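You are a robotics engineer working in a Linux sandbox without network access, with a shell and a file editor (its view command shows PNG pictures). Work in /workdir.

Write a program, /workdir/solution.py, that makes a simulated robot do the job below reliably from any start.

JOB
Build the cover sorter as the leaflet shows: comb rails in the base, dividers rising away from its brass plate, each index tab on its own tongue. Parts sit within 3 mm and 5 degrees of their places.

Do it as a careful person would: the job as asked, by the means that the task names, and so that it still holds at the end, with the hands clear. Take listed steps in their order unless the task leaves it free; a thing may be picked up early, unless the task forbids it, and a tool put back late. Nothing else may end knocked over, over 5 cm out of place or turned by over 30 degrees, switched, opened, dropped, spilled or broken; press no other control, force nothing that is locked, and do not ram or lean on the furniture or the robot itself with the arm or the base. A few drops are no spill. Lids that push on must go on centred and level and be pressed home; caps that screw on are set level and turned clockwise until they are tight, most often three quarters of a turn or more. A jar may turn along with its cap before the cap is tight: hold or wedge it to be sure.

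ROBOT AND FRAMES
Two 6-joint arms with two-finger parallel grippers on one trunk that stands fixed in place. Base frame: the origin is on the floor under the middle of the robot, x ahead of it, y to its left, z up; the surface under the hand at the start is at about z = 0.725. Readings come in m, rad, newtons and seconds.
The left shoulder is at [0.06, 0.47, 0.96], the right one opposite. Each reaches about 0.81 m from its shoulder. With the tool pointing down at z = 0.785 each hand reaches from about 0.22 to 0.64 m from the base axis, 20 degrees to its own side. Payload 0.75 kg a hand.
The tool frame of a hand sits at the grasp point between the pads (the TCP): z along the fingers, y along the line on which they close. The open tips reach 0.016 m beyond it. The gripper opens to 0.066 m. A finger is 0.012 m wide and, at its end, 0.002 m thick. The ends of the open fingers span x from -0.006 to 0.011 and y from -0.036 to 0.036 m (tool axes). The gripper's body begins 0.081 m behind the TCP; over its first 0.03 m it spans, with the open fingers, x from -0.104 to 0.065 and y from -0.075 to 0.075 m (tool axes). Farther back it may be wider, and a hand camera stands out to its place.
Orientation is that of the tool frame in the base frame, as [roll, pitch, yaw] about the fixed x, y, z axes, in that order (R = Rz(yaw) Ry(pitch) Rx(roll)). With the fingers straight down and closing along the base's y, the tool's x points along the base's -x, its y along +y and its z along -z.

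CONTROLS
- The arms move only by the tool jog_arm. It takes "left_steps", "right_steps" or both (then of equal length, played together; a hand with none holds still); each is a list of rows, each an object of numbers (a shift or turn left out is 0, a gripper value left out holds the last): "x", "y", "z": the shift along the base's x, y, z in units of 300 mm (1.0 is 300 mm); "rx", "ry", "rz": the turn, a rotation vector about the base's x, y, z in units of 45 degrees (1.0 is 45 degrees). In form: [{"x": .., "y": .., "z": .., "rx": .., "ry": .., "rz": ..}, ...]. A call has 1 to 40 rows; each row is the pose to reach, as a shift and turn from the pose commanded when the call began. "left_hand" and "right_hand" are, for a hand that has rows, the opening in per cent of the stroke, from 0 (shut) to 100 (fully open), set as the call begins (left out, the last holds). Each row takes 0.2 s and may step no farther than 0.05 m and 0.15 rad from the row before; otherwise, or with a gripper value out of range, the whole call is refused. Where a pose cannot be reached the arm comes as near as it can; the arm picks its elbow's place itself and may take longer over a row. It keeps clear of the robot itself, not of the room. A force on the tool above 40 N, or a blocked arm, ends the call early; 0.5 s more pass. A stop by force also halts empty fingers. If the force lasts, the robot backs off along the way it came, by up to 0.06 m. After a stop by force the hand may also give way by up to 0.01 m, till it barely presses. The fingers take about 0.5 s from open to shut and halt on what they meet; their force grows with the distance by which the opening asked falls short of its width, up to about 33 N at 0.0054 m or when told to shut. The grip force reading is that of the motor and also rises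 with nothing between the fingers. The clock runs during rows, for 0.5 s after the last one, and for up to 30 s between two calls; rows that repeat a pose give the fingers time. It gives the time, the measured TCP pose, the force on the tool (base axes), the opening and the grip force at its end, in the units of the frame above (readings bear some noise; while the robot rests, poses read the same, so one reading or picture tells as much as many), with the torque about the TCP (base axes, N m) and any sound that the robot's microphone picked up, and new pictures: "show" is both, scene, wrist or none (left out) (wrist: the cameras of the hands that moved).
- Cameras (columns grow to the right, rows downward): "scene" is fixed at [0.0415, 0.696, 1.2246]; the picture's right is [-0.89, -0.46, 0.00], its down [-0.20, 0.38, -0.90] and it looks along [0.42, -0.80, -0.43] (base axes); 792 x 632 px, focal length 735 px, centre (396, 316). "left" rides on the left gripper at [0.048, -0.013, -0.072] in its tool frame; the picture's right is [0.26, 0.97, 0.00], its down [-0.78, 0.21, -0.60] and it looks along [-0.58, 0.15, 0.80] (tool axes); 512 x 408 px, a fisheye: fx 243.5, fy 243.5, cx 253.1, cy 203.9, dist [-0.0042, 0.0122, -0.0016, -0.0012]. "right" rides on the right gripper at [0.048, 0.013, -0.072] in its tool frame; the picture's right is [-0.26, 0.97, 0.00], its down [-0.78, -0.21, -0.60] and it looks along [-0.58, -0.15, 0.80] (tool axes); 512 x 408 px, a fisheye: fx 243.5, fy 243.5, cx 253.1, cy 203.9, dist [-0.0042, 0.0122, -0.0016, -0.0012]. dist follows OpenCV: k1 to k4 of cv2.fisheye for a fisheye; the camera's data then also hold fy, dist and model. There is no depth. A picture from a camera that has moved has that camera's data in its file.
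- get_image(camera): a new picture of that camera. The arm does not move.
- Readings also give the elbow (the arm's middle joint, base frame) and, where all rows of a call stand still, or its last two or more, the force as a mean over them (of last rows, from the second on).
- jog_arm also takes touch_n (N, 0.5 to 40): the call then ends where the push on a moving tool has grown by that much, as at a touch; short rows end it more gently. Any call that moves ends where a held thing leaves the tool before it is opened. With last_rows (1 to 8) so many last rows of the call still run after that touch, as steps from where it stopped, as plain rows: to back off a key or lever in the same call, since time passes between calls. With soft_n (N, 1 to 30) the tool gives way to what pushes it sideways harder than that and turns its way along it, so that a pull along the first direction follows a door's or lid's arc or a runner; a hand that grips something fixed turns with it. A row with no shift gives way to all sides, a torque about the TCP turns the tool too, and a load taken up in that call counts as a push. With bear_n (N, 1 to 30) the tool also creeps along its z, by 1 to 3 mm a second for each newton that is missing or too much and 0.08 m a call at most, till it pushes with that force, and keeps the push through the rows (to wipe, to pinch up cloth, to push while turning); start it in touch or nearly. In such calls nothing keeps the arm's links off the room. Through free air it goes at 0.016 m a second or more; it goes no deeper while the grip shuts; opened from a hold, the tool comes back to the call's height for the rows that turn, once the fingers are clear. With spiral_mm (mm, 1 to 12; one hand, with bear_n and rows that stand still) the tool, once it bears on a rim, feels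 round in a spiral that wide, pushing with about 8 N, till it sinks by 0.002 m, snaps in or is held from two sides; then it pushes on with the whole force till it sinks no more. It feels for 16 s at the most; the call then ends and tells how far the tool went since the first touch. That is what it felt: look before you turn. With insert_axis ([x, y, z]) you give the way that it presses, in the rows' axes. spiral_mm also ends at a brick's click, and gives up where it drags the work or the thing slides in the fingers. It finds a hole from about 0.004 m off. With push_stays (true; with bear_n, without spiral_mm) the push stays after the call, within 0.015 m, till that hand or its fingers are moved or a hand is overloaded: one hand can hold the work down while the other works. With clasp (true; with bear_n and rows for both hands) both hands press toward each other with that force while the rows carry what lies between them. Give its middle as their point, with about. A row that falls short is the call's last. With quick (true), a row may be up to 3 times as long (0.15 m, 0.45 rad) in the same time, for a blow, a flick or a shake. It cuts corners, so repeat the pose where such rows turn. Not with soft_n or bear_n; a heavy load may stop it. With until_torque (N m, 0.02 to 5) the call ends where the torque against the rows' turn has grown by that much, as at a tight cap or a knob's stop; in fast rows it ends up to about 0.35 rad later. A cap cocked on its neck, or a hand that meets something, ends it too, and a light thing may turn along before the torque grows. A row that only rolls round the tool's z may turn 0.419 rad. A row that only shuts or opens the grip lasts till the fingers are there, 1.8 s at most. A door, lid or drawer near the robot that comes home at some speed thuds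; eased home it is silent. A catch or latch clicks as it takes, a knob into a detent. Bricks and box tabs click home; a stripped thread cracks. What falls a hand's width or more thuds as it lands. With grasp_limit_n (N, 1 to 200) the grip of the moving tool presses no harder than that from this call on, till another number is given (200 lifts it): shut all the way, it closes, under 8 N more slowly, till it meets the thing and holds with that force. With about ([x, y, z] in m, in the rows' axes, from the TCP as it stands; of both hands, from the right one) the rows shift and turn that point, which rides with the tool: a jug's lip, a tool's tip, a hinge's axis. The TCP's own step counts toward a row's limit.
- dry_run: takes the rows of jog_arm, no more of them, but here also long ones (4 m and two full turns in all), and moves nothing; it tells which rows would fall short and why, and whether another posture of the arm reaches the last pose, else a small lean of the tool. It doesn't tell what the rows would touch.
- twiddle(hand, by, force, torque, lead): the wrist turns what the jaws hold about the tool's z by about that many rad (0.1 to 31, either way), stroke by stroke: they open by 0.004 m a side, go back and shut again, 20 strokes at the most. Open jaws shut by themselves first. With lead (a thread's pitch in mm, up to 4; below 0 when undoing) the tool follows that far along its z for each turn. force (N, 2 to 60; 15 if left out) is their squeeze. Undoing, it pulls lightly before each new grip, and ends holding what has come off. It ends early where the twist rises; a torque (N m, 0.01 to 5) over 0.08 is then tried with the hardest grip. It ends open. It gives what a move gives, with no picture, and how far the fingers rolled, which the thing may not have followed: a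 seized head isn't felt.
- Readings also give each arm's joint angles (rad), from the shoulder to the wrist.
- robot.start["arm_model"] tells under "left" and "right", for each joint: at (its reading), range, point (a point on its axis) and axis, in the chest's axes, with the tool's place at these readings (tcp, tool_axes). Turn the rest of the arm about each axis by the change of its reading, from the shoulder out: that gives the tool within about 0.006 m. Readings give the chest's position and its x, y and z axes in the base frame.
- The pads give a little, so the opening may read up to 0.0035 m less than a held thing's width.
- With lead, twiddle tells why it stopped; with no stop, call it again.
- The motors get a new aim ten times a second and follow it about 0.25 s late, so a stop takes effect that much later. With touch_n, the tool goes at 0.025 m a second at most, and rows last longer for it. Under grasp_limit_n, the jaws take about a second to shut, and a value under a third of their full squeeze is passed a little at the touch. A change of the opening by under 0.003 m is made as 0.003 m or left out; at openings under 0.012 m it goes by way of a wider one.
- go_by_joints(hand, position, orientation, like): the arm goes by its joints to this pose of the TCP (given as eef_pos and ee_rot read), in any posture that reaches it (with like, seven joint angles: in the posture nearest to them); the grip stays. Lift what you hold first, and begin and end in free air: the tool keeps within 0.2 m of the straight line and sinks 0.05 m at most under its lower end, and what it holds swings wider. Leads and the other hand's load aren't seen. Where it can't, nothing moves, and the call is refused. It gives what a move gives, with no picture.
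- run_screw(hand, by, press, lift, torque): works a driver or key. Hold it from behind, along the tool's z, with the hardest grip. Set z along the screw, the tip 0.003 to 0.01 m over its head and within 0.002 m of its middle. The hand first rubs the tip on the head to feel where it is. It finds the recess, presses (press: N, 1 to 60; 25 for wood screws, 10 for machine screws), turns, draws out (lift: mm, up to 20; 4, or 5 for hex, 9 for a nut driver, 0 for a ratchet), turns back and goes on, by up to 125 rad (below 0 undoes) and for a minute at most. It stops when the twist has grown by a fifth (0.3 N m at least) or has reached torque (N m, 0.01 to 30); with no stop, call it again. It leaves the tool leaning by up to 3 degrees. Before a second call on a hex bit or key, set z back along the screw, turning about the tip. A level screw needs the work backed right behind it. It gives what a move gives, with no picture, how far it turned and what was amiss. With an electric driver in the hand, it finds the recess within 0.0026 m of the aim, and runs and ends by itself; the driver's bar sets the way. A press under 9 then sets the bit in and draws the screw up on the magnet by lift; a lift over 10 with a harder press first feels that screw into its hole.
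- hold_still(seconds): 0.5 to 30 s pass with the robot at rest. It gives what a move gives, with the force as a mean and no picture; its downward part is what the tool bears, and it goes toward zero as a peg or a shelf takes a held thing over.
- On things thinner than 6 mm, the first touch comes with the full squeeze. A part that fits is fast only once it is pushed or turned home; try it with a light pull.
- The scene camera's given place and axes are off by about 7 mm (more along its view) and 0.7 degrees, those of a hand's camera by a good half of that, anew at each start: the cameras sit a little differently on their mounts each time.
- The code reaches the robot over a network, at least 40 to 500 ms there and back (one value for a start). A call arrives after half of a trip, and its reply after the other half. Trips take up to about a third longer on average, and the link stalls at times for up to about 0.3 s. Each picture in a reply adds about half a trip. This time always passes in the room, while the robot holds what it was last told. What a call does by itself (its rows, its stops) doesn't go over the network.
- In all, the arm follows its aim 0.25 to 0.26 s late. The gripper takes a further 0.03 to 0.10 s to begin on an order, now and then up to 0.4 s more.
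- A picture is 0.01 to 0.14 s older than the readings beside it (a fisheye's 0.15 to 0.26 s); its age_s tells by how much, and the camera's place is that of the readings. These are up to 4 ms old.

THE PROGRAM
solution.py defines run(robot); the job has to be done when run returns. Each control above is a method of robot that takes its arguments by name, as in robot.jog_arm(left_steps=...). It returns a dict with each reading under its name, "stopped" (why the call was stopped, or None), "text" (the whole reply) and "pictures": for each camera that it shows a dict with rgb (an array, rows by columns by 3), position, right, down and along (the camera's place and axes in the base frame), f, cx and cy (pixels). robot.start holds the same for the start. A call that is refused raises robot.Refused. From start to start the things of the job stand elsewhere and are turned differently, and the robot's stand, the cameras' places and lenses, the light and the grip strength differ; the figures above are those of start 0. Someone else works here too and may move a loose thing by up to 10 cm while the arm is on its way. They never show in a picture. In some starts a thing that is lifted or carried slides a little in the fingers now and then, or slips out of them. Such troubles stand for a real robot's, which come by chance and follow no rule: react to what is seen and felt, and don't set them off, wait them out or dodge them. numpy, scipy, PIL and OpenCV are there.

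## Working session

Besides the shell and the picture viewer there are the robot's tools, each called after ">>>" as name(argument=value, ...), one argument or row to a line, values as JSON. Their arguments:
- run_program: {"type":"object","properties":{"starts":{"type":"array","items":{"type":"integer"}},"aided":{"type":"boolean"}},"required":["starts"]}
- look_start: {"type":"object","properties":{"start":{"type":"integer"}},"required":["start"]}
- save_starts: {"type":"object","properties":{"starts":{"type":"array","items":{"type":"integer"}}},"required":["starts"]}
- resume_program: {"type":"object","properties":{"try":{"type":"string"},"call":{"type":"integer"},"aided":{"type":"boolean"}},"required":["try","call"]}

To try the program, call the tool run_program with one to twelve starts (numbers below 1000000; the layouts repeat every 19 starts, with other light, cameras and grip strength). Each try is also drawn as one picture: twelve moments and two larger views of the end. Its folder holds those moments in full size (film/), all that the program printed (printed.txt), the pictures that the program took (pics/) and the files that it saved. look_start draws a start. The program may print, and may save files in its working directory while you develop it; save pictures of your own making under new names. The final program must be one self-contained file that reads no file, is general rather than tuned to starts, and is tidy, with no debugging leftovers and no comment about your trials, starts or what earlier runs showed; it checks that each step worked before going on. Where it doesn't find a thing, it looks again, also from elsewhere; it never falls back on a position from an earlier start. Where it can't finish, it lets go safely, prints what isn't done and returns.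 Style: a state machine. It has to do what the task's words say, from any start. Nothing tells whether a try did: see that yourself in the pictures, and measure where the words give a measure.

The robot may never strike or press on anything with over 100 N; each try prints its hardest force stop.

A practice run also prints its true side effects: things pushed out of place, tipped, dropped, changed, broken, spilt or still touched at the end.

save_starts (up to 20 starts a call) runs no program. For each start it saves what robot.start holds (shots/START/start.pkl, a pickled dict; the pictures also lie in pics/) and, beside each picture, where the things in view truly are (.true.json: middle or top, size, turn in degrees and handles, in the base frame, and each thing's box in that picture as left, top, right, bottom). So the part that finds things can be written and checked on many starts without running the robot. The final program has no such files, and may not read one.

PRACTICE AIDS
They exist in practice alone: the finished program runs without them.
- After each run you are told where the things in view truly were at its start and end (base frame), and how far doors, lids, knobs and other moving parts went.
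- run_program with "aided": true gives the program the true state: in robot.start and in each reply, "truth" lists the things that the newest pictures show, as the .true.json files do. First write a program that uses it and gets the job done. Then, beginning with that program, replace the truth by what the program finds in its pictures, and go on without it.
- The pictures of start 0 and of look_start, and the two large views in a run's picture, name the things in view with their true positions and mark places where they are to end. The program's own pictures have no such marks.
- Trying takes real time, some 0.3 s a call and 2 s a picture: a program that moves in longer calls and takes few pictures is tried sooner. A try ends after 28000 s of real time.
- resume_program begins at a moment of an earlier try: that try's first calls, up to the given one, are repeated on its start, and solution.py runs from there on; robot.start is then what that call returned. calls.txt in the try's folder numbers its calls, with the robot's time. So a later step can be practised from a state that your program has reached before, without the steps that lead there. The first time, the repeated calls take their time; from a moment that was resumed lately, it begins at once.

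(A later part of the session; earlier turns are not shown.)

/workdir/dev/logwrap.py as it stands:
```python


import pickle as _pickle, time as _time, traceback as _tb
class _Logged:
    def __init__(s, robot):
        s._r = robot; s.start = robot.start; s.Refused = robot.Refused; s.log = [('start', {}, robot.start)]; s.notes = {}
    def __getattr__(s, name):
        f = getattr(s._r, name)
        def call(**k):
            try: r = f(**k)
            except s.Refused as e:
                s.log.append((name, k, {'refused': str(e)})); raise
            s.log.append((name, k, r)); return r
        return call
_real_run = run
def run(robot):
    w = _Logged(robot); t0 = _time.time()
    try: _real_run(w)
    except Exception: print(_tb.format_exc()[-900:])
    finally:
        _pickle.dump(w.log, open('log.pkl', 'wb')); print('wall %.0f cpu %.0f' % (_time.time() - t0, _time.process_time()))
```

```bash
cd /workdir && ls && wc -l src/*.py && cat build.sh && cat src/a_geometry.py
```

```text
build.sh
dev
pics
runs
shots
solution.py
src
start0
  225 src/a_geometry.py
  138 src/b_pictures.py
  157 src/c_arms.py
  320 src/d_world.py
  101 src/e_motion.py
  133 src/f_finding.py
  237 src/g_planning.py
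  132 src/h_kit.py
 1443 total
#!/bin/bash
# usage: build.sh [experiment files...]  (with logging wrapper) | build.sh final
cd /workdir
if [ "$1" = final ]; then cat src/*.py > solution.py; else cat src/*.py "$@" dev/logwrap.py > solution.py; fi
python -c "compile(open('solution.py').read(),'solution.py','exec')"
from itertools import product

import cv2
import numpy as np
from scipy.spatial import cKDTree
from scipy.spatial.transform import Rotation

# --------------------------------------------------------------------------------------
# The kit (metres). A part's frame stands at the middle of its foot, x along it, z up.
# The base's x points to the right and its y away from the brass plate.
# --------------------------------------------------------------------------------------
TABLE_Z = 0.725
BASE_SIZE = (0.210, 0.220, 0.020)
GROOVE_X, GROOVE_WIDTH, GROOVE_LENGTH, GROOVE_DEPTH = 0.088, 0.007, 0.197, 0.008
RAIL_SIZE = (0.196, 0.006, 0.048)
SLOT_PITCH, SLOT_WIDTH, SLOT_DEPTH = 0.028, 0.006, 0.020
DIVIDER_LENGTH, DIVIDER_THICKNESS, NOTCH_WIDTH = 0.204, 0.005, 0.007
DIVIDER_HEIGHTS = tuple(0.056 + 0.011 * k for k in range(7))
TONGUE_X = (None, -0.070, -0.042, -0.014, 0.014, 0.042, 0.070)
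TONGUE_WIDTH, TONGUE_HEIGHT = 0.016, 0.010
TAB_SIZE = (0.032, 0.012, 0.026)
TAB_COLOURS = (None, "red", "orange", "yellow", "green", "blue", "purple")
RACK_FLOOR = 0.010
RAIL_RACK_SIZE, RAIL_RACK_PITCH = (0.150, 0.084, 0.022), 0.044
DIVIDER_RACK_SIZE, DIVIDER_RACK_PITCH = (0.130, 0.268, 0.024), 0.038
RACK_ORDER = (1, 0, 4, 2, 6, 3, 5)

EX, EY, EZ = np.eye(3)


# --------------------------------------------------------------------------------------
# Poses
# --------------------------------------------------------------------------------------
def rotation(vector):
    """The rotation matrix of a rotation vector."""
    return cv2.Rodrigues(np.asarray(vector, float))[0]


def rotation_vector(matrix):
    return Rotation.from_matrix(matrix[:3, :3]).as_rotvec()


def pose(position=(0, 0, 0), turn=None):
    """A 4 x 4 pose from a position and a rotation matrix."""
    matrix = np.eye(4)
    matrix[:3, 3] = position
    if turn is not None:
        matrix[:3, :3] = turn
    return matrix


def upright(x, y, z, yaw=0.0):
    return pose((x, y, z), rotation(EZ * yaw))


def nudge(change):
    """The pose of a small shift and rotation vector."""
    return pose(change[:3], rotation(change[3:]))


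def inverse(matrix):
    return pose(-matrix[:3, :3].T @ matrix[:3, 3], matrix[:3, :3].T)


def transform(matrix, points):
    return np.asarray(points, float) @ matrix[:3, :3].T + matrix[:3, 3]


def transform_by_each(matrices, points):
    return points @ np.swapaxes(matrices[:, :3, :3], 1, 2) + matrices[:, None, :3, 3]


def yaw_of(matrix):
    return np.arctan2(matrix[1, 0], matrix[0, 0])


def wrap(angle, period=2 * np.pi):
    return (angle + period / 2) % period - period / 2


def turn_between(a, b):
    return np.arccos(np.clip((np.trace(a[:3, :3].T @ b[:3, :3]) - 1) / 2, -1, 1))


def between(start, end, longest_shift, longest_turn):
    """Evenly spaced poses on the straight way from one pose to another, without the first."""
    shift, turn = end[:3, 3] - start[:3, 3], rotation_vector(end[:3, :3] @ start[:3, :3].T)
    count = 1 + int(max(np.linalg.norm(shift) / longest_shift, np.linalg.norm(turn) / longest_turn))
    return [pose(start[:3, 3] + shift * part, rotation(turn * part) @ start[:3, :3])
            for part in np.arange(1, count + 1) / count]


def frame_twists(matrix):
    """Columns: the world twists of shifts along and turns about a frame's own axes."""
    axes = matrix[:3, :3]
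    return np.block([[axes, np.cross(matrix[:3, 3], axes.T).T], [np.zeros((3, 3)), axes]])


# --------------------------------------------------------------------------------------
# Shapes: points on the edges, to match with pictures, and boxes, to know what hides what
# --------------------------------------------------------------------------------------
class Shape:
    def __init__(self):
        self.rows = []
        self.boxes = []

    def add_edge(self, start, end, normal_a, normal_b):
        """Points 1 mm apart; 'stride' is the spacing at which a point is still used."""
        start, end = np.array(start, float), np.array(end, float)
        length = np.linalg.norm(end - start)
        count = max(1, int(length / 0.001) - 1)
        for index in range(count):
            away = abs(index - count // 2)
            stride = 0.001 * (away & -away) if away else length
            point = start + (end - start) * (index + 1) / (count + 1)
            self.rows.append(np.r_[point, (end - start) / length, normal_a, normal_b, stride])

    def add_solid(self, low, high):
        self.boxes.append((low, high))

    def add_block(self, size):
        low, high = np.multiply(size, (-0.5, -0.5, 0)), np.multiply(size, (0.5, 0.5, 1))
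        self.add_solid(low, high)
        self.add_outline([(low[0], 0), (high[0], 0), (high[0], high[2]), (low[0], high[2])], size[1])

    def add_outline(self, corners, thickness):
        """The edges of a plate whose outline runs anticlockwise in x and z."""
        corners = np.array([(x, 0, z) for x, z in corners])
        sides = np.roll(corners, -1, axis=0) - corners
        normals = np.cross(EY, sides / np.linalg.norm(sides, axis=1, keepdims=True))
        half = EY * thickness / 2
        for k, (corner, side, normal) in enumerate(zip(corners, sides, normals)):
            self.add_edge(corner + half, corner + side + half, normal, EY)
            self.add_edge(corner - half, corner + side - half, normal, -EY)
            if normals[k - 1] @ side < 0:
                self.add_edge(corner - half, corner + half, normals[k - 1], normal)

    def finish(self):
        rows = np.array(self.rows).reshape(-1, 13)
        self.points, self.directions = rows[:, 0:3], rows[:, 3:6]
        self.normals_a, self.normals_b, self.strides = rows[:, 6:9], rows[:, 9:12], rows[:, 12]
        self.boxes = np.array(self.boxes, float).reshape(-1, 2, 3)
        corners = np.r_[self.points, self.boxes.reshape(-1, 3)]
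        self.bounds = np.array([corners.min(axis=0), corners.max(axis=0)])
        return self

    def hides(self, eye, points):
        """Which of the points lie behind one of the boxes (all in the shape's frame)."""
        rays = points - eye
        rays = np.where(np.abs(rays) < 1e-9, 1e-9, rays)[:, None]
        hidden = np.ones(len(points), bool)
        for boxes in (self.bounds[None], self.boxes):
            near, far = (boxes[:, 0] + 2e-4 - eye) / rays[hidden], (boxes[:, 1] - 2e-4 - eye) / rays[hidden]
            enter, leave = np.minimum(near, far).max(axis=2), np.maximum(near, far).min(axis=2)
            hidden[hidden] = ((enter < leave) & (enter < 1) & (leave > 0)).any(axis=1)
        return hidden

    def distance(self, points, within):
        """How far outside the boxes the points lie, as far as that is less than 'within'."""
        distance = np.full(points.shape[:-1], within)
        near = ((points > self.bounds[0] - within) & (points < self.bounds[1] + within)).all(axis=-1)
        outside = np.abs(points[near][:, None] - self.boxes.mean(axis=1)) - np.ptp(self.boxes, axis=1) / 2
        apart = np.linalg.norm(np.maximum(outside, 0), axis=2) + np.minimum(outside.max(axis=2), 0)
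        distance[near] = np.minimum(within, apart.min(axis=1))
        return distance


def block_shape(size):
    shape = Shape()
    shape.add_block(size)
    return shape.finish()


def merged_shape(placed_shapes):
    """One shape from several that are shifted, but not turned."""
    merged = Shape()
    for shape, local in placed_shapes:
        merged.rows += list(shape.rows + np.r_[local[:3, 3], np.zeros(10)])
        merged.boxes += list(shape.boxes + local[:3, 3])
    return merged.finish()


def base_shape():
    shape = Shape()
    shape.add_block(BASE_SIZE)
    across, along = EX * GROOVE_WIDTH / 2, EY * GROOVE_LENGTH / 2
    for x in (-GROOVE_X, GROOVE_X):
        middle = np.array([x, 0, BASE_SIZE[2]])
        for sign in (-1, 1):
            shape.add_edge(middle + sign * across - along, middle + sign * across + along, EZ, -sign * EX)
            shape.add_edge(middle + sign * along - across, middle + sign * along + across, EZ, -sign * EY)
    return shape.finish()


def rail_shape():
    shape = Shape()
    end, half, top = RAIL_SIZE[0] / 2, RAIL_SIZE[1] / 2, RAIL_SIZE[2]
    floor = top - SLOT_DEPTH
    corners, tooth_end = [(-end, 0), (end, 0), (end, top)], end
    for k in range(3, -4, -1):
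        right, left = k * SLOT_PITCH + SLOT_WIDTH / 2, k * SLOT_PITCH - SLOT_WIDTH / 2
        corners += [(right, top), (right, floor), (left, floor), (left, top)]
        shape.add_solid((right, -half, 0), (tooth_end, half, top))
        tooth_end = left
    shape.add_solid((-end, -half, 0), (tooth_end, half, top))
    shape.add_solid((-end, -half, 0), (end, half, floor))
    shape.add_outline(corners + [(-end, top)], RAIL_SIZE[1])
    return shape.finish()


def divider_shape(rank):
    shape = Shape()
    end, half, top = DIVIDER_LENGTH / 2, DIVIDER_THICKNESS / 2, DIVIDER_HEIGHTS[rank]
    inner, outer = GROOVE_X - NOTCH_WIDTH / 2, GROOVE_X + NOTCH_WIDTH / 2
    corners = [(-end, 0), (-outer, 0), (-outer, SLOT_DEPTH), (-inner, SLOT_DEPTH), (-inner, 0),
               (inner, 0), (inner, SLOT_DEPTH), (outer, SLOT_DEPTH), (outer, 0), (end, 0), (end, top)]
    for left, right, foot in ((-end, end, SLOT_DEPTH), (-end, -outer, 0), (-inner, inner, 0), (outer, end, 0)):
        shape.add_solid((left, -half, foot), (right, half, top))
    if TONGUE_X[rank] is not None:
        left, right = TONGUE_X[rank] - TONGUE_WIDTH / 2, TONGUE_X[rank] + TONGUE_WIDTH / 2
        tip = top + TONGUE_HEIGHT
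        corners += [(right, top), (right, tip), (left, tip), (left, top)]
        shape.add_solid((left, -half, SLOT_DEPTH), (right, half, tip))
    shape.add_outline(corners + [(-end, top)], DIVIDER_THICKNESS)
    return shape.finish()
```

```bash
cd /workdir && cat src/b_pictures.py src/c_arms.py
```

```text
# --------------------------------------------------------------------------------------
# Pictures
# --------------------------------------------------------------------------------------
# Each colour runs from a pale to a deep tint: log(red / green) and log(blue / green), less the table's.
TINTS = {
    "red": ((0.70, 0.06), (1.20, 0.02)), "orange": ((0.50, -0.40), (0.72, -0.85)),
    "yellow": ((0.15, -0.36), (0.33, -1.20)), "green": ((-0.22, -0.17), (-0.42, -0.30)),
    "blue": ((-0.08, 0.40), (-0.28, 0.55)), "purple": ((0.33, 0.45), (0.53, 0.68)),
    "table": ((-0.02, 0.00), (0.02, -0.01)), "walnut": ((0.24, 0.10), (0.48, -0.12)),
    "cherry": ((0.46, -0.10), (0.80, -0.42)), "plywood": ((0.20, -0.05), (0.37, -0.30)),
}


class Picture:
    """One picture with its lens and the maps that the matching works on."""

    DIRECTIONS = 8

    def __init__(self, data):
        self.rgb = np.ascontiguousarray(data["rgb"])
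        self.focal = np.array([data["f"], data.get("fy", data["f"])])
        self.centre = np.array([data["cx"], data["cy"]])
        self.distortion = np.array(data["dist"]) if "dist" in data else None
        axes = np.array([data["right"], data["down"], data["along"]]).T
        self.given_pose = pose(data["position"], Rotation.from_matrix(axes).as_matrix())
        self.height, self.width = self.rgb.shape[:2]
        self.smooth = cv2.GaussianBlur(self.rgb.astype(np.float32), (0, 0), 0.6)
        red, green, blue = cv2.split(self.smooth)
        self.features = cv2.merge([(red + green + blue) / 3, 1.6 * (red - green), 0.8 * (green - blue)])
        self.usable = np.zeros((self.height, self.width), np.uint8)
        self.usable[3:-3, 3:-3] = 1
        if self.distortion is not None:
            rows, columns = np.ogrid[:self.height, :self.width]
            self.usable[np.hypot(columns - self.centre[0], rows - self.centre[1]) > 1.03 * self.focal[0]] = 0
        self.eye = self.given_pose
        self._distances = self._tints = None

    def tints(self):
        if self._tints is None:
            logs = np.log(self.smooth + 8)
            tints = logs[..., ::2] - logs[..., 1:2]
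            greenish = tints[(self.usable > 0) & (tints.max(axis=2) < -0.02)]
            self._tints = tints - (np.median(greenish, axis=0) if len(greenish) > 3000 else np.float32(-0.14))
        return self._tints

    def likeness(self, colour, pixels):
        """How well (0 to 1) the pixels fit a colour."""
        pale, deep = np.array(TINTS[colour], np.float32)
        off, span = self.lookup(self.tints(), pixels) - pale, deep - pale
        off -= np.clip(off @ span / (span @ span), 0, 1)[..., None] * span
        return np.exp(-(off ** 2).sum(axis=-1) / (2 * 0.08 ** 2))

    def view(self, points, hiders=()):
        """The pixels of points in the room, and which of them can be seen."""
        pixels = self.project(transform(inverse(self.eye), points))
        seen = self.lookup(self.usable, pixels) > 0
        for hider in hiders:
            into = inverse(hider.pose())
            seen[seen] = ~hider.shape.hides(transform(into, self.eye[:3, 3]), transform(into, points[seen]))
        return pixels, seen

    def _bend(self, angle):
        return np.polyval(np.r_[self.distortion[::-1], 1], angle * angle)

    def project(self, points):
        """Pixels of points given in the camera's frame."""
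        if self.distortion is None:
            scale = 1 / np.maximum(points[..., 2], 1e-4)
        else:
            radius = np.hypot(points[..., 0], points[..., 1]) + 1e-12
            angle = np.minimum(np.arctan2(radius, points[..., 2]), 1.6)
            scale = angle * self._bend(angle) / radius
        return self.centre + self.focal * points[..., :2] * scale[..., None]

    def rays(self, pixels):
        """Directions, in the camera's frame, in which pixels look."""
        flat = (np.asarray(pixels, float) - self.centre) / self.focal
        radius = np.linalg.norm(flat, axis=-1, keepdims=True) + 1e-12
        angle = np.arctan(radius)
        if self.distortion is not None:
            for _ in range(6):
                angle = radius / self._bend(angle)
        return np.concatenate([flat / radius * np.sin(angle), np.cos(angle)], axis=-1)

    def lookup(self, image, pixels):
        """The nearest pixel's value; the picture's border stands for what lies outside."""
        columns = np.clip(np.rint(pixels[..., 0]).astype(int), 0, self.width - 1)
        rows = np.clip(np.rint(pixels[..., 1]).astype(int), 0, self.height - 1)
        return image[rows, columns]

    @staticmethod
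    def sample(image, pixels):
        pixels = pixels.astype(np.float32)
        return cv2.remap(image, pixels[..., 0], pixels[..., 1], cv2.INTER_LINEAR, borderMode=cv2.BORDER_REPLICATE)

    def edge_distances(self):
        """For each direction of an edge's normal, the distance to the nearest such edge."""
        if self._distances is None:
            gx = cv2.Sobel(self.features, cv2.CV_32F, 1, 0, scale=1 / 8)
            gy = cv2.Sobel(self.features, cv2.CV_32F, 0, 1, scale=1 / 8)
            xx, xy, yy = (cv2.GaussianBlur((a * b).sum(axis=2), (0, 0), 0.7) for a, b in ((gx, gx), (gx, gy), (gy, gy)))
            angle = 0.5 * np.arctan2(2 * xy, xx - yy)
            normal = np.dstack([np.cos(angle), np.sin(angle)])
            slope = np.linalg.norm(gx * normal[..., :1] + gy * normal[..., 1:], axis=2)
            grid = np.dstack(np.meshgrid(np.arange(self.width), np.arange(self.height)))
            crest = (slope >= self.sample(slope, grid + normal)) & (slope >= self.sample(slope, grid - normal))
            crest &= (slope > 0.035 * (self.features[..., 0] + 40)) & (self.usable > 0)
            step = np.pi / self.DIRECTIONS
            self._distances = np.array([
                cv2.distanceTransform((~(crest & (np.abs(wrap(angle - k * step, np.pi)) < step))).astype(np.uint8),
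                                      cv2.DIST_L2, 3) for k in range(self.DIRECTIONS)])
        return self._distances

    def edge_distance(self, pixels, normals):
        """How far each pixel is from an edge with such a normal."""
        turn = np.arctan2(normals[..., 1], normals[..., 0])
        direction = np.rint(turn * self.DIRECTIONS / np.pi).astype(int) % self.DIRECTIONS
        columns = np.clip(np.rint(pixels[..., 0]).astype(int), 0, self.width - 1)
        rows = np.clip(np.rint(pixels[..., 1]).astype(int), 0, self.height - 1)
        return self.edge_distances()[direction, rows, columns]

    def find_edges(self, pixels, normals, reach):
        """Along each normal, the offset of the likeliest edge and how clear it is (0 to 1)."""
        offsets = np.arange(-reach - 1, reach + 1.01, 0.5)
        line = pixels[:, None] + offsets[None, :, None] * normals[:, None]
        aside = normals[:, None, ::-1] * (-1, 1)
        profile = sum(self.sample(self.features, line + k * aside) for k in (-1, 0, 1)) / 3
        slope = np.linalg.norm(profile[:, 2:] - profile[:, :-2], axis=2)
        before, middle, after = slope[:, :-2], slope[:, 1:-1], slope[:, 2:]
        contrast = middle / (profile[:, 2:-2, 0] + 40)
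        offsets = offsets[2:-2]
        score = ((middle >= before) & (middle > after)) * np.minimum(contrast, 0.15) * np.exp(-(offsets / reach) ** 2)
        best = (np.arange(len(pixels)), score.argmax(axis=1))
        curvature = np.minimum(before[best] - 2 * middle[best] + after[best], -1e-6)
        offset = offsets[best[1]] + np.clip(0.25 * (before[best] - after[best]) / curvature, -0.3, 0.3)
        return offset, (score[best] > 0) * np.clip((contrast[best] - 0.02) / 0.05, 0, 1)


# --------------------------------------------------------------------------------------
# Arms. Joint vectors are (waist, shoulder, elbow, forearm roll, wrist pitch, wrist roll);
# the kinematics take one vector or a whole array of them.
# --------------------------------------------------------------------------------------
JOINTS = [0, 1, 3, 4, 5, 6]
JOINT_AXES = (2, 1, 1, 0, 1, 0)
JOINT_ZEROS = np.array([0, 0, -np.pi / 2, 0, 0, 0])
LINKS = np.array([(0, 0, 0), (0.05955, 0, 0.3), (0.3, 0, 0), (0, 0, 0), (0, 0, 0), (0.2, 0, 0)])
UPPER_ARM, FOREARM, HAND_LENGTH = np.linalg.norm(LINKS[[1, 2, 5]], axis=1)
LIMIT_MARGINS = np.array([0.06, 0.015, 0.06, 0.06, 0.06, 0.06])
FULL_OPENING = 0.066
TOOL_IN_WRIST = np.array([[0, 0, 1], [0, 1, 0], [-1, 0, 0]], float)

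# One finger, with y measured outward from its pad: two convex pieces, and its straight edges,
# each with the side from which it is seen.
FINGER_PIECES = (
    np.array([(8.6, 0, 16), (8.2, 2, 16), (-1.7, 0, 16), (-1.7, 2, 16), (18, 6, -37), (18, 24, -33),
              (-28, 7.2, -56), (-14, 24, -35)]) / 1000,
    np.array([(18, 6, -37), (18, 26, -34), (25, 7, -43), (25, 28, -43), (28.5, 7, -50), (28.5, 30, -50),
              (27, 7, -58), (27, 31, -58), (-28, 7.2, -56), (-21, 8, -80), (18, 8, -80), (18, 38, -80),
              (-21, 38, -80)]) / 1000,
)
FINGER_EDGES = np.array([
    [(8.6, 3.0, 13.5), (14.9, 17.1, -18.3), (1, 0, 0)],
    [(9.1, 0.2, 13.0), (14.2, 3.5, -16.0), (1, 0, 0)],
    [(-2.9, 0.3, 12.1), (-22.6, 5.7, -41.7), (0, -1, 0)],
    [(7.0, -0.1, 15.6), (0.0, -0.1, 15.7), (0, -1, 0)],
]) / 1000
# The gripper's bar, its fisheye, the mount opposite, and its motor.
HAND_BOXES = np.array([
    [(-30, -75, -111), (30, 75, -81)], [(30, -32, -115), (66, 32, -62)],
    [(-106, -23, -135), (-30, 23, -81)], [(-35, -45, -230), (35, 45, -111)],
]) / 1000


def hand_points(opening):
    """Points on a hand, each with the room that it needs."""
    tip, root = FINGER_PIECES[0][:4], FINGER_PIECES[0][4:]
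    tip, root = np.r_[tip, [(tip[1] + tip[3]) / 2]], np.r_[root, [(root[1] + root[3]) / 2]]
    finger = np.concatenate([tip + part * (root - tip) for part in np.linspace(0, 1, 13)] + [FINGER_PIECES[1]])
    finger = finger + EY * opening / 2
    groups = [(finger, 0.001), (finger * (1, -1, 1), 0.001), (np.outer((-0.14, -0.17, -0.2, -0.23), EZ), 0.05)]
    for low, high in HAND_BOXES[:3]:
        axes = [np.linspace(a, b, 2 + int((b - a) / 0.016)) for a, b in zip(low, high)]
        points = np.stack(np.meshgrid(*axes), axis=-1).reshape(-1, 3)
        groups.append((points[((points[:, :2] == high[:2]).any(axis=1)) | (points[:, :2] == low[:2]).any(axis=1)
                              | (points[:, 2] == high[2])], 0.007))
    return np.concatenate([np.c_[points, np.full(len(points), room)] for points, room in groups])


def finger_shape(opening):
    shape = Shape()
    for side in (-1, 1):
        for start, end, normal in (FINGER_EDGES + np.outer((1, 1, 0), EY * opening / 2)) * (1, side, 1):
            shape.add_edge(start, end, normal, normal)
    return shape.finish()


def axis_rotation(axis, angles):
    """Rotation matrices about x, y or z (0, 1, 2)."""
    a, b = (axis + 1) % 3, (axis + 2) % 3
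    matrix = np.zeros(np.shape(angles) + (3, 3))
    matrix[..., axis, axis] = 1
    matrix[..., a, a] = matrix[..., b, b] = np.cos(angles)
    matrix[..., b, a] = np.sin(angles)
    matrix[..., a, b] = -matrix[..., b, a]
    return matrix


def tool_pose(position, heading, lean=0.0):
    """A tool that points down with its camera side toward a heading, then leans its tips that way."""
    return pose(position, axis_rotation(2, heading) @ axis_rotation(1, -lean) @ np.diag((1.0, -1.0, -1.0)))


class Arm:
    """One arm's kinematics and its latest readings."""

    def __init__(self, name, start):
        self.name = name
        model = start["arm_model"][name]
        self.limits = np.array(model["range"])[JOINTS]
        self.shoulder = np.add(start["chest position"], model["point"][1])
        self.side = np.sign(self.shoulder[1])
        mirror = model["axis"][0][2]
        self.signs = np.array([mirror, 1, 1, mirror, 1, mirror])
        self.read(start)

    def chain(self, joints):
        """The tool's pose, and each joint's axis and a point on it."""
        shape = np.shape(joints)[:-1]
        tool, axes, points = np.zeros(shape + (4, 4)), np.empty(shape + (6, 3)), np.empty(shape + (6, 3))
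        frame, place = np.eye(3), self.shoulder
        for k, axis in enumerate(JOINT_AXES):
            frame = frame @ axis_rotation(axis, joints[..., k] + JOINT_ZEROS[k])
            axes[..., k, :], points[..., k, :] = frame[..., axis], place
            place = place + frame @ LINKS[k]
        tool[..., :3, :3], tool[..., :3, 3], tool[..., 3, 3] = frame @ TOOL_IN_WRIST, place, 1
        return tool, axes, points

    def forward(self, joints):
        return self.chain(joints)[0]

    def wrist(self, tool):
        """From the shoulder to the wrist."""
        return tool[..., :3, 3] - HAND_LENGTH * tool[..., :3, 2] - self.shoulder

    def solve(self, tool):
        """The joints for a tool pose, with the elbow up; out of reach, the arm points at it."""
        wrist = self.wrist(tool)
        span = np.linalg.norm(wrist, axis=-1)
        joints = np.empty(np.shape(span) + (6,))
        joints[..., 0] = np.arctan2(wrist[..., 1], wrist[..., 0])
        dip = -np.arcsin(wrist[..., 2] / span)
        upper, fore = (np.arccos(np.clip((a * a + span * span - b * b) / (2 * a * span), -1, 1))
                       for a, b in ((UPPER_ARM, FOREARM), (FOREARM, UPPER_ARM)))
        joints[..., 1] = dip - upper + np.arctan2(LINKS[1, 2], LINKS[1, 0])
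        joints[..., 2] = dip + fore - joints[..., 1] - JOINT_ZEROS[2]
        forearm = axis_rotation(2, joints[..., 0]) @ axis_rotation(1, dip + fore)
        rest = np.swapaxes(forearm, -1, -2) @ tool[..., :3, :3] @ TOOL_IN_WRIST.T
        joints[..., 3] = np.arctan2(rest[..., 1, 0], -rest[..., 2, 0])
        joints[..., 4] = np.arccos(np.clip(rest[..., 0, 0], -1, 1))
        joints[..., 5] = np.arctan2(rest[..., 0, 1], rest[..., 0, 2])
        return joints

    def leeway(self, joints):
        """How far (rad) the joints are from a limit, a stretched elbow or a straight wrist."""
        bend = joints[..., 2] + JOINT_ZEROS[2] + np.arctan2(LINKS[1, 2], LINKS[1, 0])
        to_limits = np.minimum(joints - self.limits[:, 0], self.limits[:, 1] - joints) - LIMIT_MARGINS
        return np.min([to_limits.min(axis=-1), bend - 0.36, 2.4 - bend, joints[..., 4] - 0.25, 2.0 - np.abs(joints[..., 3])], axis=0)

    def mismatch(self, joints, target):
        """How far a pose is from the tool at these joints, and the Jacobian there."""
        tool, axes, points = self.chain(joints)
        error = np.r_[target[:3, 3] - tool[:3, 3], rotation_vector(target[:3, :3] @ tool[:3, :3].T)]
        return error, np.r_[np.cross(axes, tool[:3, 3] - points).T, axes.T]

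    def loads(self, joints):
        """Roughly, the torque that the arm's own weight puts on each joint."""
        tool, axes, points = self.chain(joints)
        hand = tool[..., :3, 3] - 0.11 * tool[..., :3, 2] - 0.01 * tool[..., :3, 0]
        loads = np.zeros(np.shape(joints))
        for last, mass, place in ((2, 0.6, points[..., 2, :]), (3, 0.5, points[..., 3, :]), (5, 0.9, hand)):
            levers = np.cross(axes, place[..., None, :] - points)[..., 2]
            loads[..., :last] -= 9.81 * mass * levers[..., :last]
        return loads

    def read(self, reply):
        """Take in a reply's readings; the joint angles are sharpened with the tool's pose."""
        joints = np.array(reply[self.name + "_joint angles"])[JOINTS] * self.signs
        tool = pose(reply[self.name + "_eef_pos"], Rotation.from_euler("xyz", reply[self.name + "_ee_rot"]).as_matrix())
        error, jacobian = self.mismatch(joints, tool)
        weighted = jacobian.T * np.repeat((1 / 0.00015, 1 / 0.0007), 3) ** 2
        self.joints = joints + np.linalg.solve(weighted @ jacobian + np.eye(6) / 0.0006 ** 2, weighted @ error)
        self.opening = reply[self.name + "_grip_width"]
        self.force = np.array(reply[self.name + "_wrist_force"])
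```

```bash
cd /workdir && cat src/d_world.py src/e_motion.py
```

```text
# --------------------------------------------------------------------------------------
# The world: one Kalman filter over the arms' errors and the poses of all things
# --------------------------------------------------------------------------------------
OFFSET_SPREAD = (0.025, 0.018, 0.02, 0.055, 0.035, 0.045)
SAG_SPREAD = (1e-6, 0.0015, 0.001, 0.012, 0.02, 1e-6)
PLAY_SPREAD = np.array((0.0012, 0.0015, 0.0012, 0.003, 0.003, 0.002))
READING_SPREAD = 0.0004
MOUNT_SPREAD = (0.0035, 0.0035, 0.0045, 0.004, 0.004, 0.004)
PIXEL_SPREAD = 0.9


def on_table(shift, turn):
    """The spreads of a thing that stands on the table."""
    return (shift, shift, 1e-4, 5e-4, 5e-4, turn)


class Body:
    """A frame that rides on a parent (a hand, another body or the room), maybe with a shape."""

    def __init__(self, name, shape, local, parent, slots):
        self.name, self.shape, self.local, self.parent, self.slots = name, shape, local, parent, slots
        self.present = False

    def pose(self):
        return self.local if self.parent is None else self.parent.pose() @ self.local

    def twists(self, size):
        """How each entry of the filter's state moves this body."""
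        twists = np.zeros((6, size)) if self.parent is None else self.parent.twists(size)
        twists[:, self.slots] += frame_twists(self.pose())
        return twists

    def shift(self, change):
        self.local = self.local @ nudge(change[self.slots])


class Hand:
    """Where a tool truly is: the arm's readings plus each joint's offset, sag and play."""

    def __init__(self, arm, slots):
        self.arm, self.name, self.slots = arm, arm.name, slots
        self.local = np.zeros(18)
        self.camera = self.fingers = self.drive = None
        self.take_reading()

    def take_reading(self):
        self.joints = self.arm.joints
        self.loads = self.arm.loads(self.joints)
        self._chain = (None, None)

    def error(self, joints=None):
        """True minus read joint angles, here or at other joint angles."""
        loads = self.loads if joints is None else self.arm.loads(joints)
        return self.local[:6] + self.local[6:12] * loads + self.local[12:]

    def joints_for(self, tools):
        """The readings at which the tool truly has these poses."""
        joints = self.arm.solve(tools)
        return joints - self.error(joints - self.error())

    def poses_at(self, joints):
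        return self.arm.forward(joints + self.error(joints))

    def chain(self):
        if self._chain[0] is not self.local:
            self._chain = (self.local, self.arm.chain(self.joints + self.error()))
        return self._chain[1]

    def pose(self):
        return self.chain()[0]

    def twists(self, size):
        _, axes, points = self.chain()
        joint_twists = np.r_[np.cross(points, axes).T, axes.T]
        twists = np.zeros((6, size))
        twists[:, self.slots] = np.hstack([joint_twists, joint_twists * self.loads, joint_twists])
        return twists

    def shift(self, change):
        self.local = self.local + change[self.slots]


class Sighting:
    """The edge points of some bodies that a camera ought to see, and where in the picture."""

    def __init__(self, picture, camera, bodies, hiders, spacing=3.0):
        self.picture, self.camera, self.bodies = picture, camera, bodies
        eye = camera.pose()
        found = [np.zeros((0, 7))]
        for number, body in enumerate(bodies):
            shape, place = body.shape, body.pose()
            seen_from = inverse(eye) @ place
            to_eye = inverse(seen_from)[:3, 3] - shape.points
            chosen = np.flatnonzero(((to_eye * shape.normals_a).sum(axis=1) > 0) | ((to_eye * shape.normals_b).sum(axis=1) > 0))
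            pixels = picture.project(transform(seen_from, shape.points[chosen]))
            further = picture.project(transform(seen_from, shape.points[chosen] + 1e-4 * shape.directions[chosen]))
            apart = np.linalg.norm(further - pixels, axis=1) / 1e-4 * shape.strides[chosen]
            chosen = chosen[(apart >= spacing) & (picture.lookup(picture.usable, pixels) > 0)]
            found.append(np.c_[transform(place, shape.points[chosen]), shape.directions[chosen] @ place[:3, :3].T,
                               np.full(len(chosen), number)])
        found = np.concatenate(found)
        for hider in hiders:
            into = inverse(hider.pose())
            found = found[~hider.shape.hides(transform(into, eye[:3, 3]), transform(into, found[:, :3]))]
        self.owner = found[:, 6].astype(int)
        self.local = np.zeros((len(found), 3))
        self.local_directions = np.zeros((len(found), 3))
        for number, body in enumerate(bodies):
            mine, place = self.owner == number, body.pose()
            self.local[mine] = transform(inverse(place), found[mine, :3])
            self.local_directions[mine] = found[mine, 3:6] @ place[:3, :3]
        self.refresh()

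    def refresh(self):
        """Project the points anew, and find how world twists move their pixels."""
        points, directions = np.zeros_like(self.local), np.zeros_like(self.local)
        for number, body in enumerate(self.bodies):
            mine, place = self.owner == number, body.pose()
            points[mine] = transform(place, self.local[mine])
            directions[mine] = self.local_directions[mine] @ place[:3, :3].T
        into = inverse(self.camera.pose())
        self.pixels = self.picture.project(transform(into, points))
        slopes = np.stack([self.picture.project(transform(into, points + 1e-5 * axis)) - self.pixels
                           for axis in np.eye(3)], axis=2) / 1e-5
        tangents = np.einsum("nij,nj->ni", slopes, directions)
        self.normals = tangents[:, ::-1] * (-1, 1) / (np.linalg.norm(tangents, axis=1, keepdims=True) + 1e-9)
        self.flow = np.concatenate([slopes, np.cross(points[:, None], slopes)], axis=2)
        self.wrenches = np.einsum("ni,nij->nj", self.normals, self.flow)

    def crowded(self):
        """Points with another edge so close beside them that the two blur into one."""
        crowded = np.zeros(len(self.pixels), bool)
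        if len(self.pixels) > 1:
            a, b = cKDTree(self.pixels).query_pairs(3.6, output_type="ndarray").T
            beside = np.abs(((self.pixels[a] - self.pixels[b]) * self.normals[a]).sum(axis=1))
            parallel = np.abs((self.normals[a] * self.normals[b]).sum(axis=1)) > 0.9
            close = parallel & (beside > 0.3) & (beside < 2.4)
            crowded[a[close]] = crowded[b[close]] = True
        return crowded


class World:
    def __init__(self, arms):
        self.covariance = np.zeros((0, 0))
        self.frames = []
        self.random = np.random.default_rng(0)
        self.hands = {}
        for name, arm in arms.items():
            hand = Hand(arm, self._allot(np.r_[OFFSET_SPREAD, SAG_SPREAD, PLAY_SPREAD]))
            self.frames.append(hand)
            self.hands[name] = hand
            self.impose(hand, None, arm.forward(arm.joints), (0.004, 0.004, 0.005, 1, 1, 1))

    def _allot(self, spreads):
        size = len(self.covariance)
        self.covariance = np.pad(self.covariance, (0, len(spreads)))
        self.covariance[size:, size:] = np.diag(np.square(spreads))
        return slice(size, size + len(spreads))

    def add(self, name, shape, local, parent, spreads):
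        body = Body(name, shape, local, parent, self._allot(spreads))
        self.frames.append(body)
        return body

    def solids(self):
        return [frame for frame in self.frames if isinstance(frame, Body) and frame.present]

    def twists(self, frame):
        return frame.twists(len(self.covariance))

    def loosen(self, body, spreads):
        """The body may have moved by about this much, in its own axes."""
        self.covariance[body.slots, body.slots] += np.diag(np.square(spreads))

    def put(self, body, local, parent, spreads):
        """Forget what was known of a body and set it down anew."""
        body.local, body.parent = local, parent
        self.covariance[body.slots] = 0
        self.covariance[:, body.slots] = 0
        self.loosen(body, spreads)

    def attach(self, body, parent):
        """From now on the body rides on another parent; it stays where it is."""
        place, moved_by = body.pose(), self.twists(body)
        if parent is not None:
            moved_by -= self.twists(parent)
        change = np.eye(len(self.covariance))
        change[body.slots] = np.linalg.solve(frame_twists(place), moved_by)
        self.covariance = change @ self.covariance @ change.T
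        body.local, body.parent = place if parent is None else inverse(parent.pose()) @ place, parent

    def _own_moves(self, frame, relative_to):
        moved_by = self.twists(frame) - (0 if relative_to is None else self.twists(relative_to))
        return np.linalg.solve(frame_twists(frame.pose()), moved_by)

    def spread(self, frame, relative_to=None):
        """How well a frame's pose is known, in its own axes."""
        moved_by = self._own_moves(frame, relative_to)
        return np.sqrt(np.diag(moved_by @ self.covariance @ moved_by.T))

    def impose(self, frame, relative_to, local, spreads):
        """Learn that a frame has this pose relative to another one (or the room), within these spreads."""
        off = inverse(frame.pose()) @ (local if relative_to is None else relative_to.pose() @ local)
        moved_by = self._own_moves(frame, relative_to)
        shared = moved_by @ self.covariance
        gain = np.linalg.solve(shared @ moved_by.T + np.diag(np.square(spreads)), shared).T
        self.restore(self.snapshot(), gain @ np.r_[off[:3, 3], rotation_vector(off)])
        self.covariance -= gain @ shared

    def take_readings(self):
        """A joint's play is partly forgotten as the arm moves."""
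        for hand in self.hands.values():
            kept = np.exp(-np.abs(hand.arm.joints - hand.joints).max() / 0.3)
            play = slice(hand.slots.stop - 6, hand.slots.stop)
            hand.local = hand.local * np.r_[np.ones(12), np.full(6, kept)]
            self.covariance[play] *= kept
            self.covariance[:, play] *= kept
            self.covariance[play, play] += np.diag((1 - kept ** 2) * PLAY_SPREAD ** 2)
            hand.take_reading()

    def snapshot(self):
        return [frame.local for frame in self.frames], self.covariance.copy()

    def restore(self, snapshot, change=None):
        """Go back to a snapshot, and then on by a change of the state."""
        for frame, local in zip(self.frames, snapshot[0]):
            frame.local = local
            if change is not None:
                frame.shift(change)
        self.covariance = snapshot[1].copy()

    def mask_fingers(self, picture, hand):
        into = inverse(hand.camera.local)
        mask = np.zeros_like(picture.usable)
        for side in (-1, 1):
            for piece in FINGER_PIECES:
                corners = transform(into, (piece + EY * hand.arm.opening / 2) * (1, side, 1))
                outline = cv2.convexHull(picture.project(corners).astype(np.float32))
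                cv2.fillConvexPoly(mask, np.rint(outline).astype(np.int32), 1)
        picture.usable[cv2.dilate(mask, np.ones((9, 9), np.uint8)) > 0] = 0

    def _search(self, sighting, moved_by, covariance):
        """The change of the state, within what is unknown, that lays a body's edges on the picture's."""
        values, vectors = np.linalg.eigh(moved_by @ covariance @ moved_by.T)
        root = vectors * np.sqrt(np.maximum(values, 1e-16))
        some = self.random.permutation(len(sighting.pixels))[:160]
        flow, pixels, normals = sighting.flow[some] @ root, sighting.pixels[some], sighting.normals[some]
        _, sizes, directions = np.linalg.svd(flow.reshape(-1, 6) / np.sqrt(len(some)))
        if sizes[0] < 0.6:
            return np.zeros(len(covariance))
        guesses = np.r_[np.zeros((1, 6)), 1.3 * self.random.standard_normal((int(min(3000, 60 + 25 * sizes[0] ** 2)), 6))]
        blur = max(1.0, sizes[0] / 4)
        while True:
            distance = sighting.picture.edge_distance(pixels + np.einsum("nij,gj->gni", flow, guesses), normals)
            score = np.exp(-0.5 * (distance / blur) ** 2).mean(axis=1) - 0.006 * (guesses ** 2).sum(axis=1)
            guesses = guesses[np.argsort(-score)[:max(6, len(guesses) // 25)]]
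            if blur < 0.8:
                break
            steps = self.random.standard_normal((len(guesses) * 20, 6)) * np.minimum(0.7, 0.7 * blur / sizes) @ directions
            guesses = np.r_[guesses, np.repeat(guesses, 20, axis=0) + steps]
            blur *= 0.75
        return covariance @ moved_by.T @ np.linalg.solve(root.T, guesses[0])

    def _refine(self, sighting, prior, change, reaches):
        """Gauss-Newton on the edges; returns the change, the new covariance and each point's agreement."""
        trust = np.where(sighting.crowded(), 0.1, 1.0) / PIXEL_SPREAD ** 2
        prior_information = np.linalg.inv(prior[1])
        for reach in reaches:
            self.restore(prior, change)
            sighting.refresh()
            offset, clarity = sighting.picture.find_edges(sighting.pixels, sighting.normals, reach)
            jacobian, eye = np.zeros((len(offset), len(change))), self.twists(sighting.camera)
            for number, body in enumerate(sighting.bodies):
                mine = sighting.owner == number
                jacobian[mine] = sighting.wrenches[mine] @ (self.twists(body) - eye)
            step = np.zeros(len(change))
            for scale in (0.6 * reach, 0.4 * reach):
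                weight = trust * clarity / (1 + ((offset - jacobian @ step) / scale) ** 2) ** 2
                information = prior_information + jacobian.T @ (weight[:, None] * jacobian)
                step = np.linalg.solve(information, jacobian.T @ (weight * offset) - prior_information @ change)
            change = change + step
        self.restore(prior, change)
        return change, np.linalg.inv(information), (np.abs(offset - jacobian @ step) < 1.0) * np.minimum(1, 2 * clarity)

    def observe(self, picture, camera, bodies, least=0.5):
        """Fit the bodies, one after the other and then together, to a picture, and learn from it.

        Returns for each body the share of its edges that were found and the number of points looked at.
        """
        for hand in self.hands.values():
            play = slice(hand.slots.stop - 6, hand.slots.stop)
            self.covariance[play, play] += np.eye(6) * READING_SPREAD ** 2
        before, total, report, matched = self.snapshot(), np.zeros(len(self.covariance)), {}, []
        for body in bodies:
            sighting = Sighting(picture, camera, [body], self.solids())
            report[body] = (0.0, len(sighting.pixels))
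            if len(sighting.pixels) < 12:
                continue
            prior = self.snapshot()
            change = self._search(sighting, self.twists(body) - self.twists(camera), prior[1])
            self.restore(prior, change)
            sighting = Sighting(picture, camera, [body], self.solids())
            if len(sighting.pixels) >= 12:
                change, covariance, agreement = self._refine(sighting, prior, change, (3, 2, 2))
                report[body] = (agreement.mean(), len(agreement))
            if report[body][0] >= least:
                self.covariance, total = covariance, total + change
                matched.append(body)
            else:
                self.restore(prior)
        if matched:
            sighting = Sighting(picture, camera, matched, self.solids())
            _, covariance, agreement = self._refine(sighting, before, total, (2, 2))
            self.covariance = (covariance + covariance.T) / 2
            for number, body in enumerate(matched):
                mine = sighting.owner == number
                report[body] = (agreement[mine].sum() / max(1, mine.sum()), mine.sum())
        return report


# --------------------------------------------------------------------------------------
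# Motion. A joint rests within a band round its aim; the aim is led by that much.
# --------------------------------------------------------------------------------------
SAG_UNLOADED = np.array([0, 0.005, 0, 0, -0.001, 0])
SAG_PER_LOAD = np.array([0, 0.0024, 0.0017, 0, 0.009, 0])
BAND_UNLOADED = np.array([0.0022, 0.0056, 0.003, 0.0025, 0.003, 0.0025])
BAND_PER_LOAD = np.array([0, 0.0018, 0.001, 0, 0.003, 0])
LONGEST_SPAN = 0.602
JOINT_STEPS = np.array([0.05, 0.055, 0.08, 0.12, 0.11, 0.13])


class Drive:
    """Moves one arm through jog_arm and keeps track of what was commanded."""

    def __init__(self, robot, arm, listener):
        self.robot, self.arm, self.listener = robot, arm, listener
        self.command = arm.forward(arm.joints)
        self.in_step = False
        self.trim = np.zeros((2, 6))
        self.last_run = np.zeros(6)

    def aim(self):
        return self.arm.solve(self.command)

    def band(self, joints):
        """The leads with which the joints slide backward and forward."""
        loads = self.arm.loads(joints)
        sag, width = SAG_UNLOADED + SAG_PER_LOAD * loads, BAND_UNLOADED + BAND_PER_LOAD * np.abs(loads)
        return self.trim[0] - sag - width, self.trim[1] - sag + width

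    def get_in_step(self):
        """Make the commanded pose a known one; only in free air."""
        target = self.arm.forward(self.arm.joints + np.mean(self.band(self.arm.joints), axis=0))
        like = np.insert(self.arm.joints * self.arm.signs, 2, 0)
        self.listener(self.robot.go_by_joints(
            hand=self.arm.name, position=target[:3, 3].tolist(), like=like.tolist(),
            orientation=Rotation.from_matrix(target[:3, :3]).as_euler("xyz").tolist()))
        self.command, self.in_step = target, True

    def send(self, aims, hold=1, opening=None, show=None):
        """Command these joint vectors one after the other. Returns the reply of the last call."""
        poses, last = [], self.command
        for target in self.arm.forward(np.array(aims)):
            wrist = self.arm.wrist(target)
            target[:3, 3] -= wrist * max(0, 1 - LONGEST_SPAN / np.linalg.norm(wrist))
            poses += between(last, target, 0.045, 0.14)
            last = target
        poses += [last] * hold
        while poses:
            count = next((k for k, target in enumerate(poses[:40]) if turn_between(self.command, target) > 2.8), 40)
            batch, poses = poses[:count], poses[count:]
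            arguments = {self.arm.name + "_steps": [self._row(target) for target in batch]}
            if opening is not None:
                arguments[self.arm.name + "_hand"] = float(np.clip(100 * opening / FULL_OPENING, 0, 100))
            if show and not poses:
                arguments["show"] = show
            reply = self.robot.jog_arm(**arguments)
            self.command = batch[-1]
            self.listener(reply)
            if reply["stopped"] or "out of reach" in reply["text"]:
                self.command, self.in_step = self.arm.forward(self.arm.joints), False
                break
        return reply

    def _row(self, target):
        shift = (target[:3, 3] - self.command[:3, 3]) / 0.3
        turn = rotation_vector(target[:3, :3] @ self.command[:3, :3].T) / (np.pi / 4)
        return dict(zip(("x", "y", "z", "rx", "ry", "rz"), np.r_[shift, turn].tolist()))

    def follow(self, path, steady=False, **options):
        """Lead the joints along a path of readings.

        A steady move carries on with the leads that the last one left, so pushes add up;
        any other starts afresh, and learns from where the joints come to rest.
        """
        first, last, aims, run = self.arm.joints, self.arm.joints, [], np.zeros(6)
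        backward, forward = self.band(last)
        share = (self.aim() - last - backward) / (forward - backward)
        least, most = 0, 1
        if steady:
            least = np.where(self.last_run < -0.001, share, np.minimum(0, share))
            most = np.where(self.last_run > 0.001, share, np.maximum(1, share))
        for joints in path:
            step, last = joints - last, joints
            run = np.where(step * run < 0, 0, run) + step
            share = np.clip(share + step / 0.003, np.minimum(least, most), np.maximum(least, most))
            backward, forward = self.band(joints)
            aims.append(joints + backward + share * (forward - backward))
        reply = self.send(aims, **options)
        self.last_run = np.where((self.arm.joints - first) * run > 0, self.arm.joints - first, 0)
        if self.in_step and not steady:
            miss = np.clip(last - self.arm.joints, -0.006, 0.006)
            self.trim += 0.15 * miss * np.array([run < -0.015, run > 0.015])
        return reply

    def relax(self, **options):
        """Aim at where the arm is, so that it presses on nothing."""
        self.last_run = np.zeros(6)
        return self.send([self.arm.joints + np.mean(self.band(self.arm.joints), axis=0)], **options)
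```

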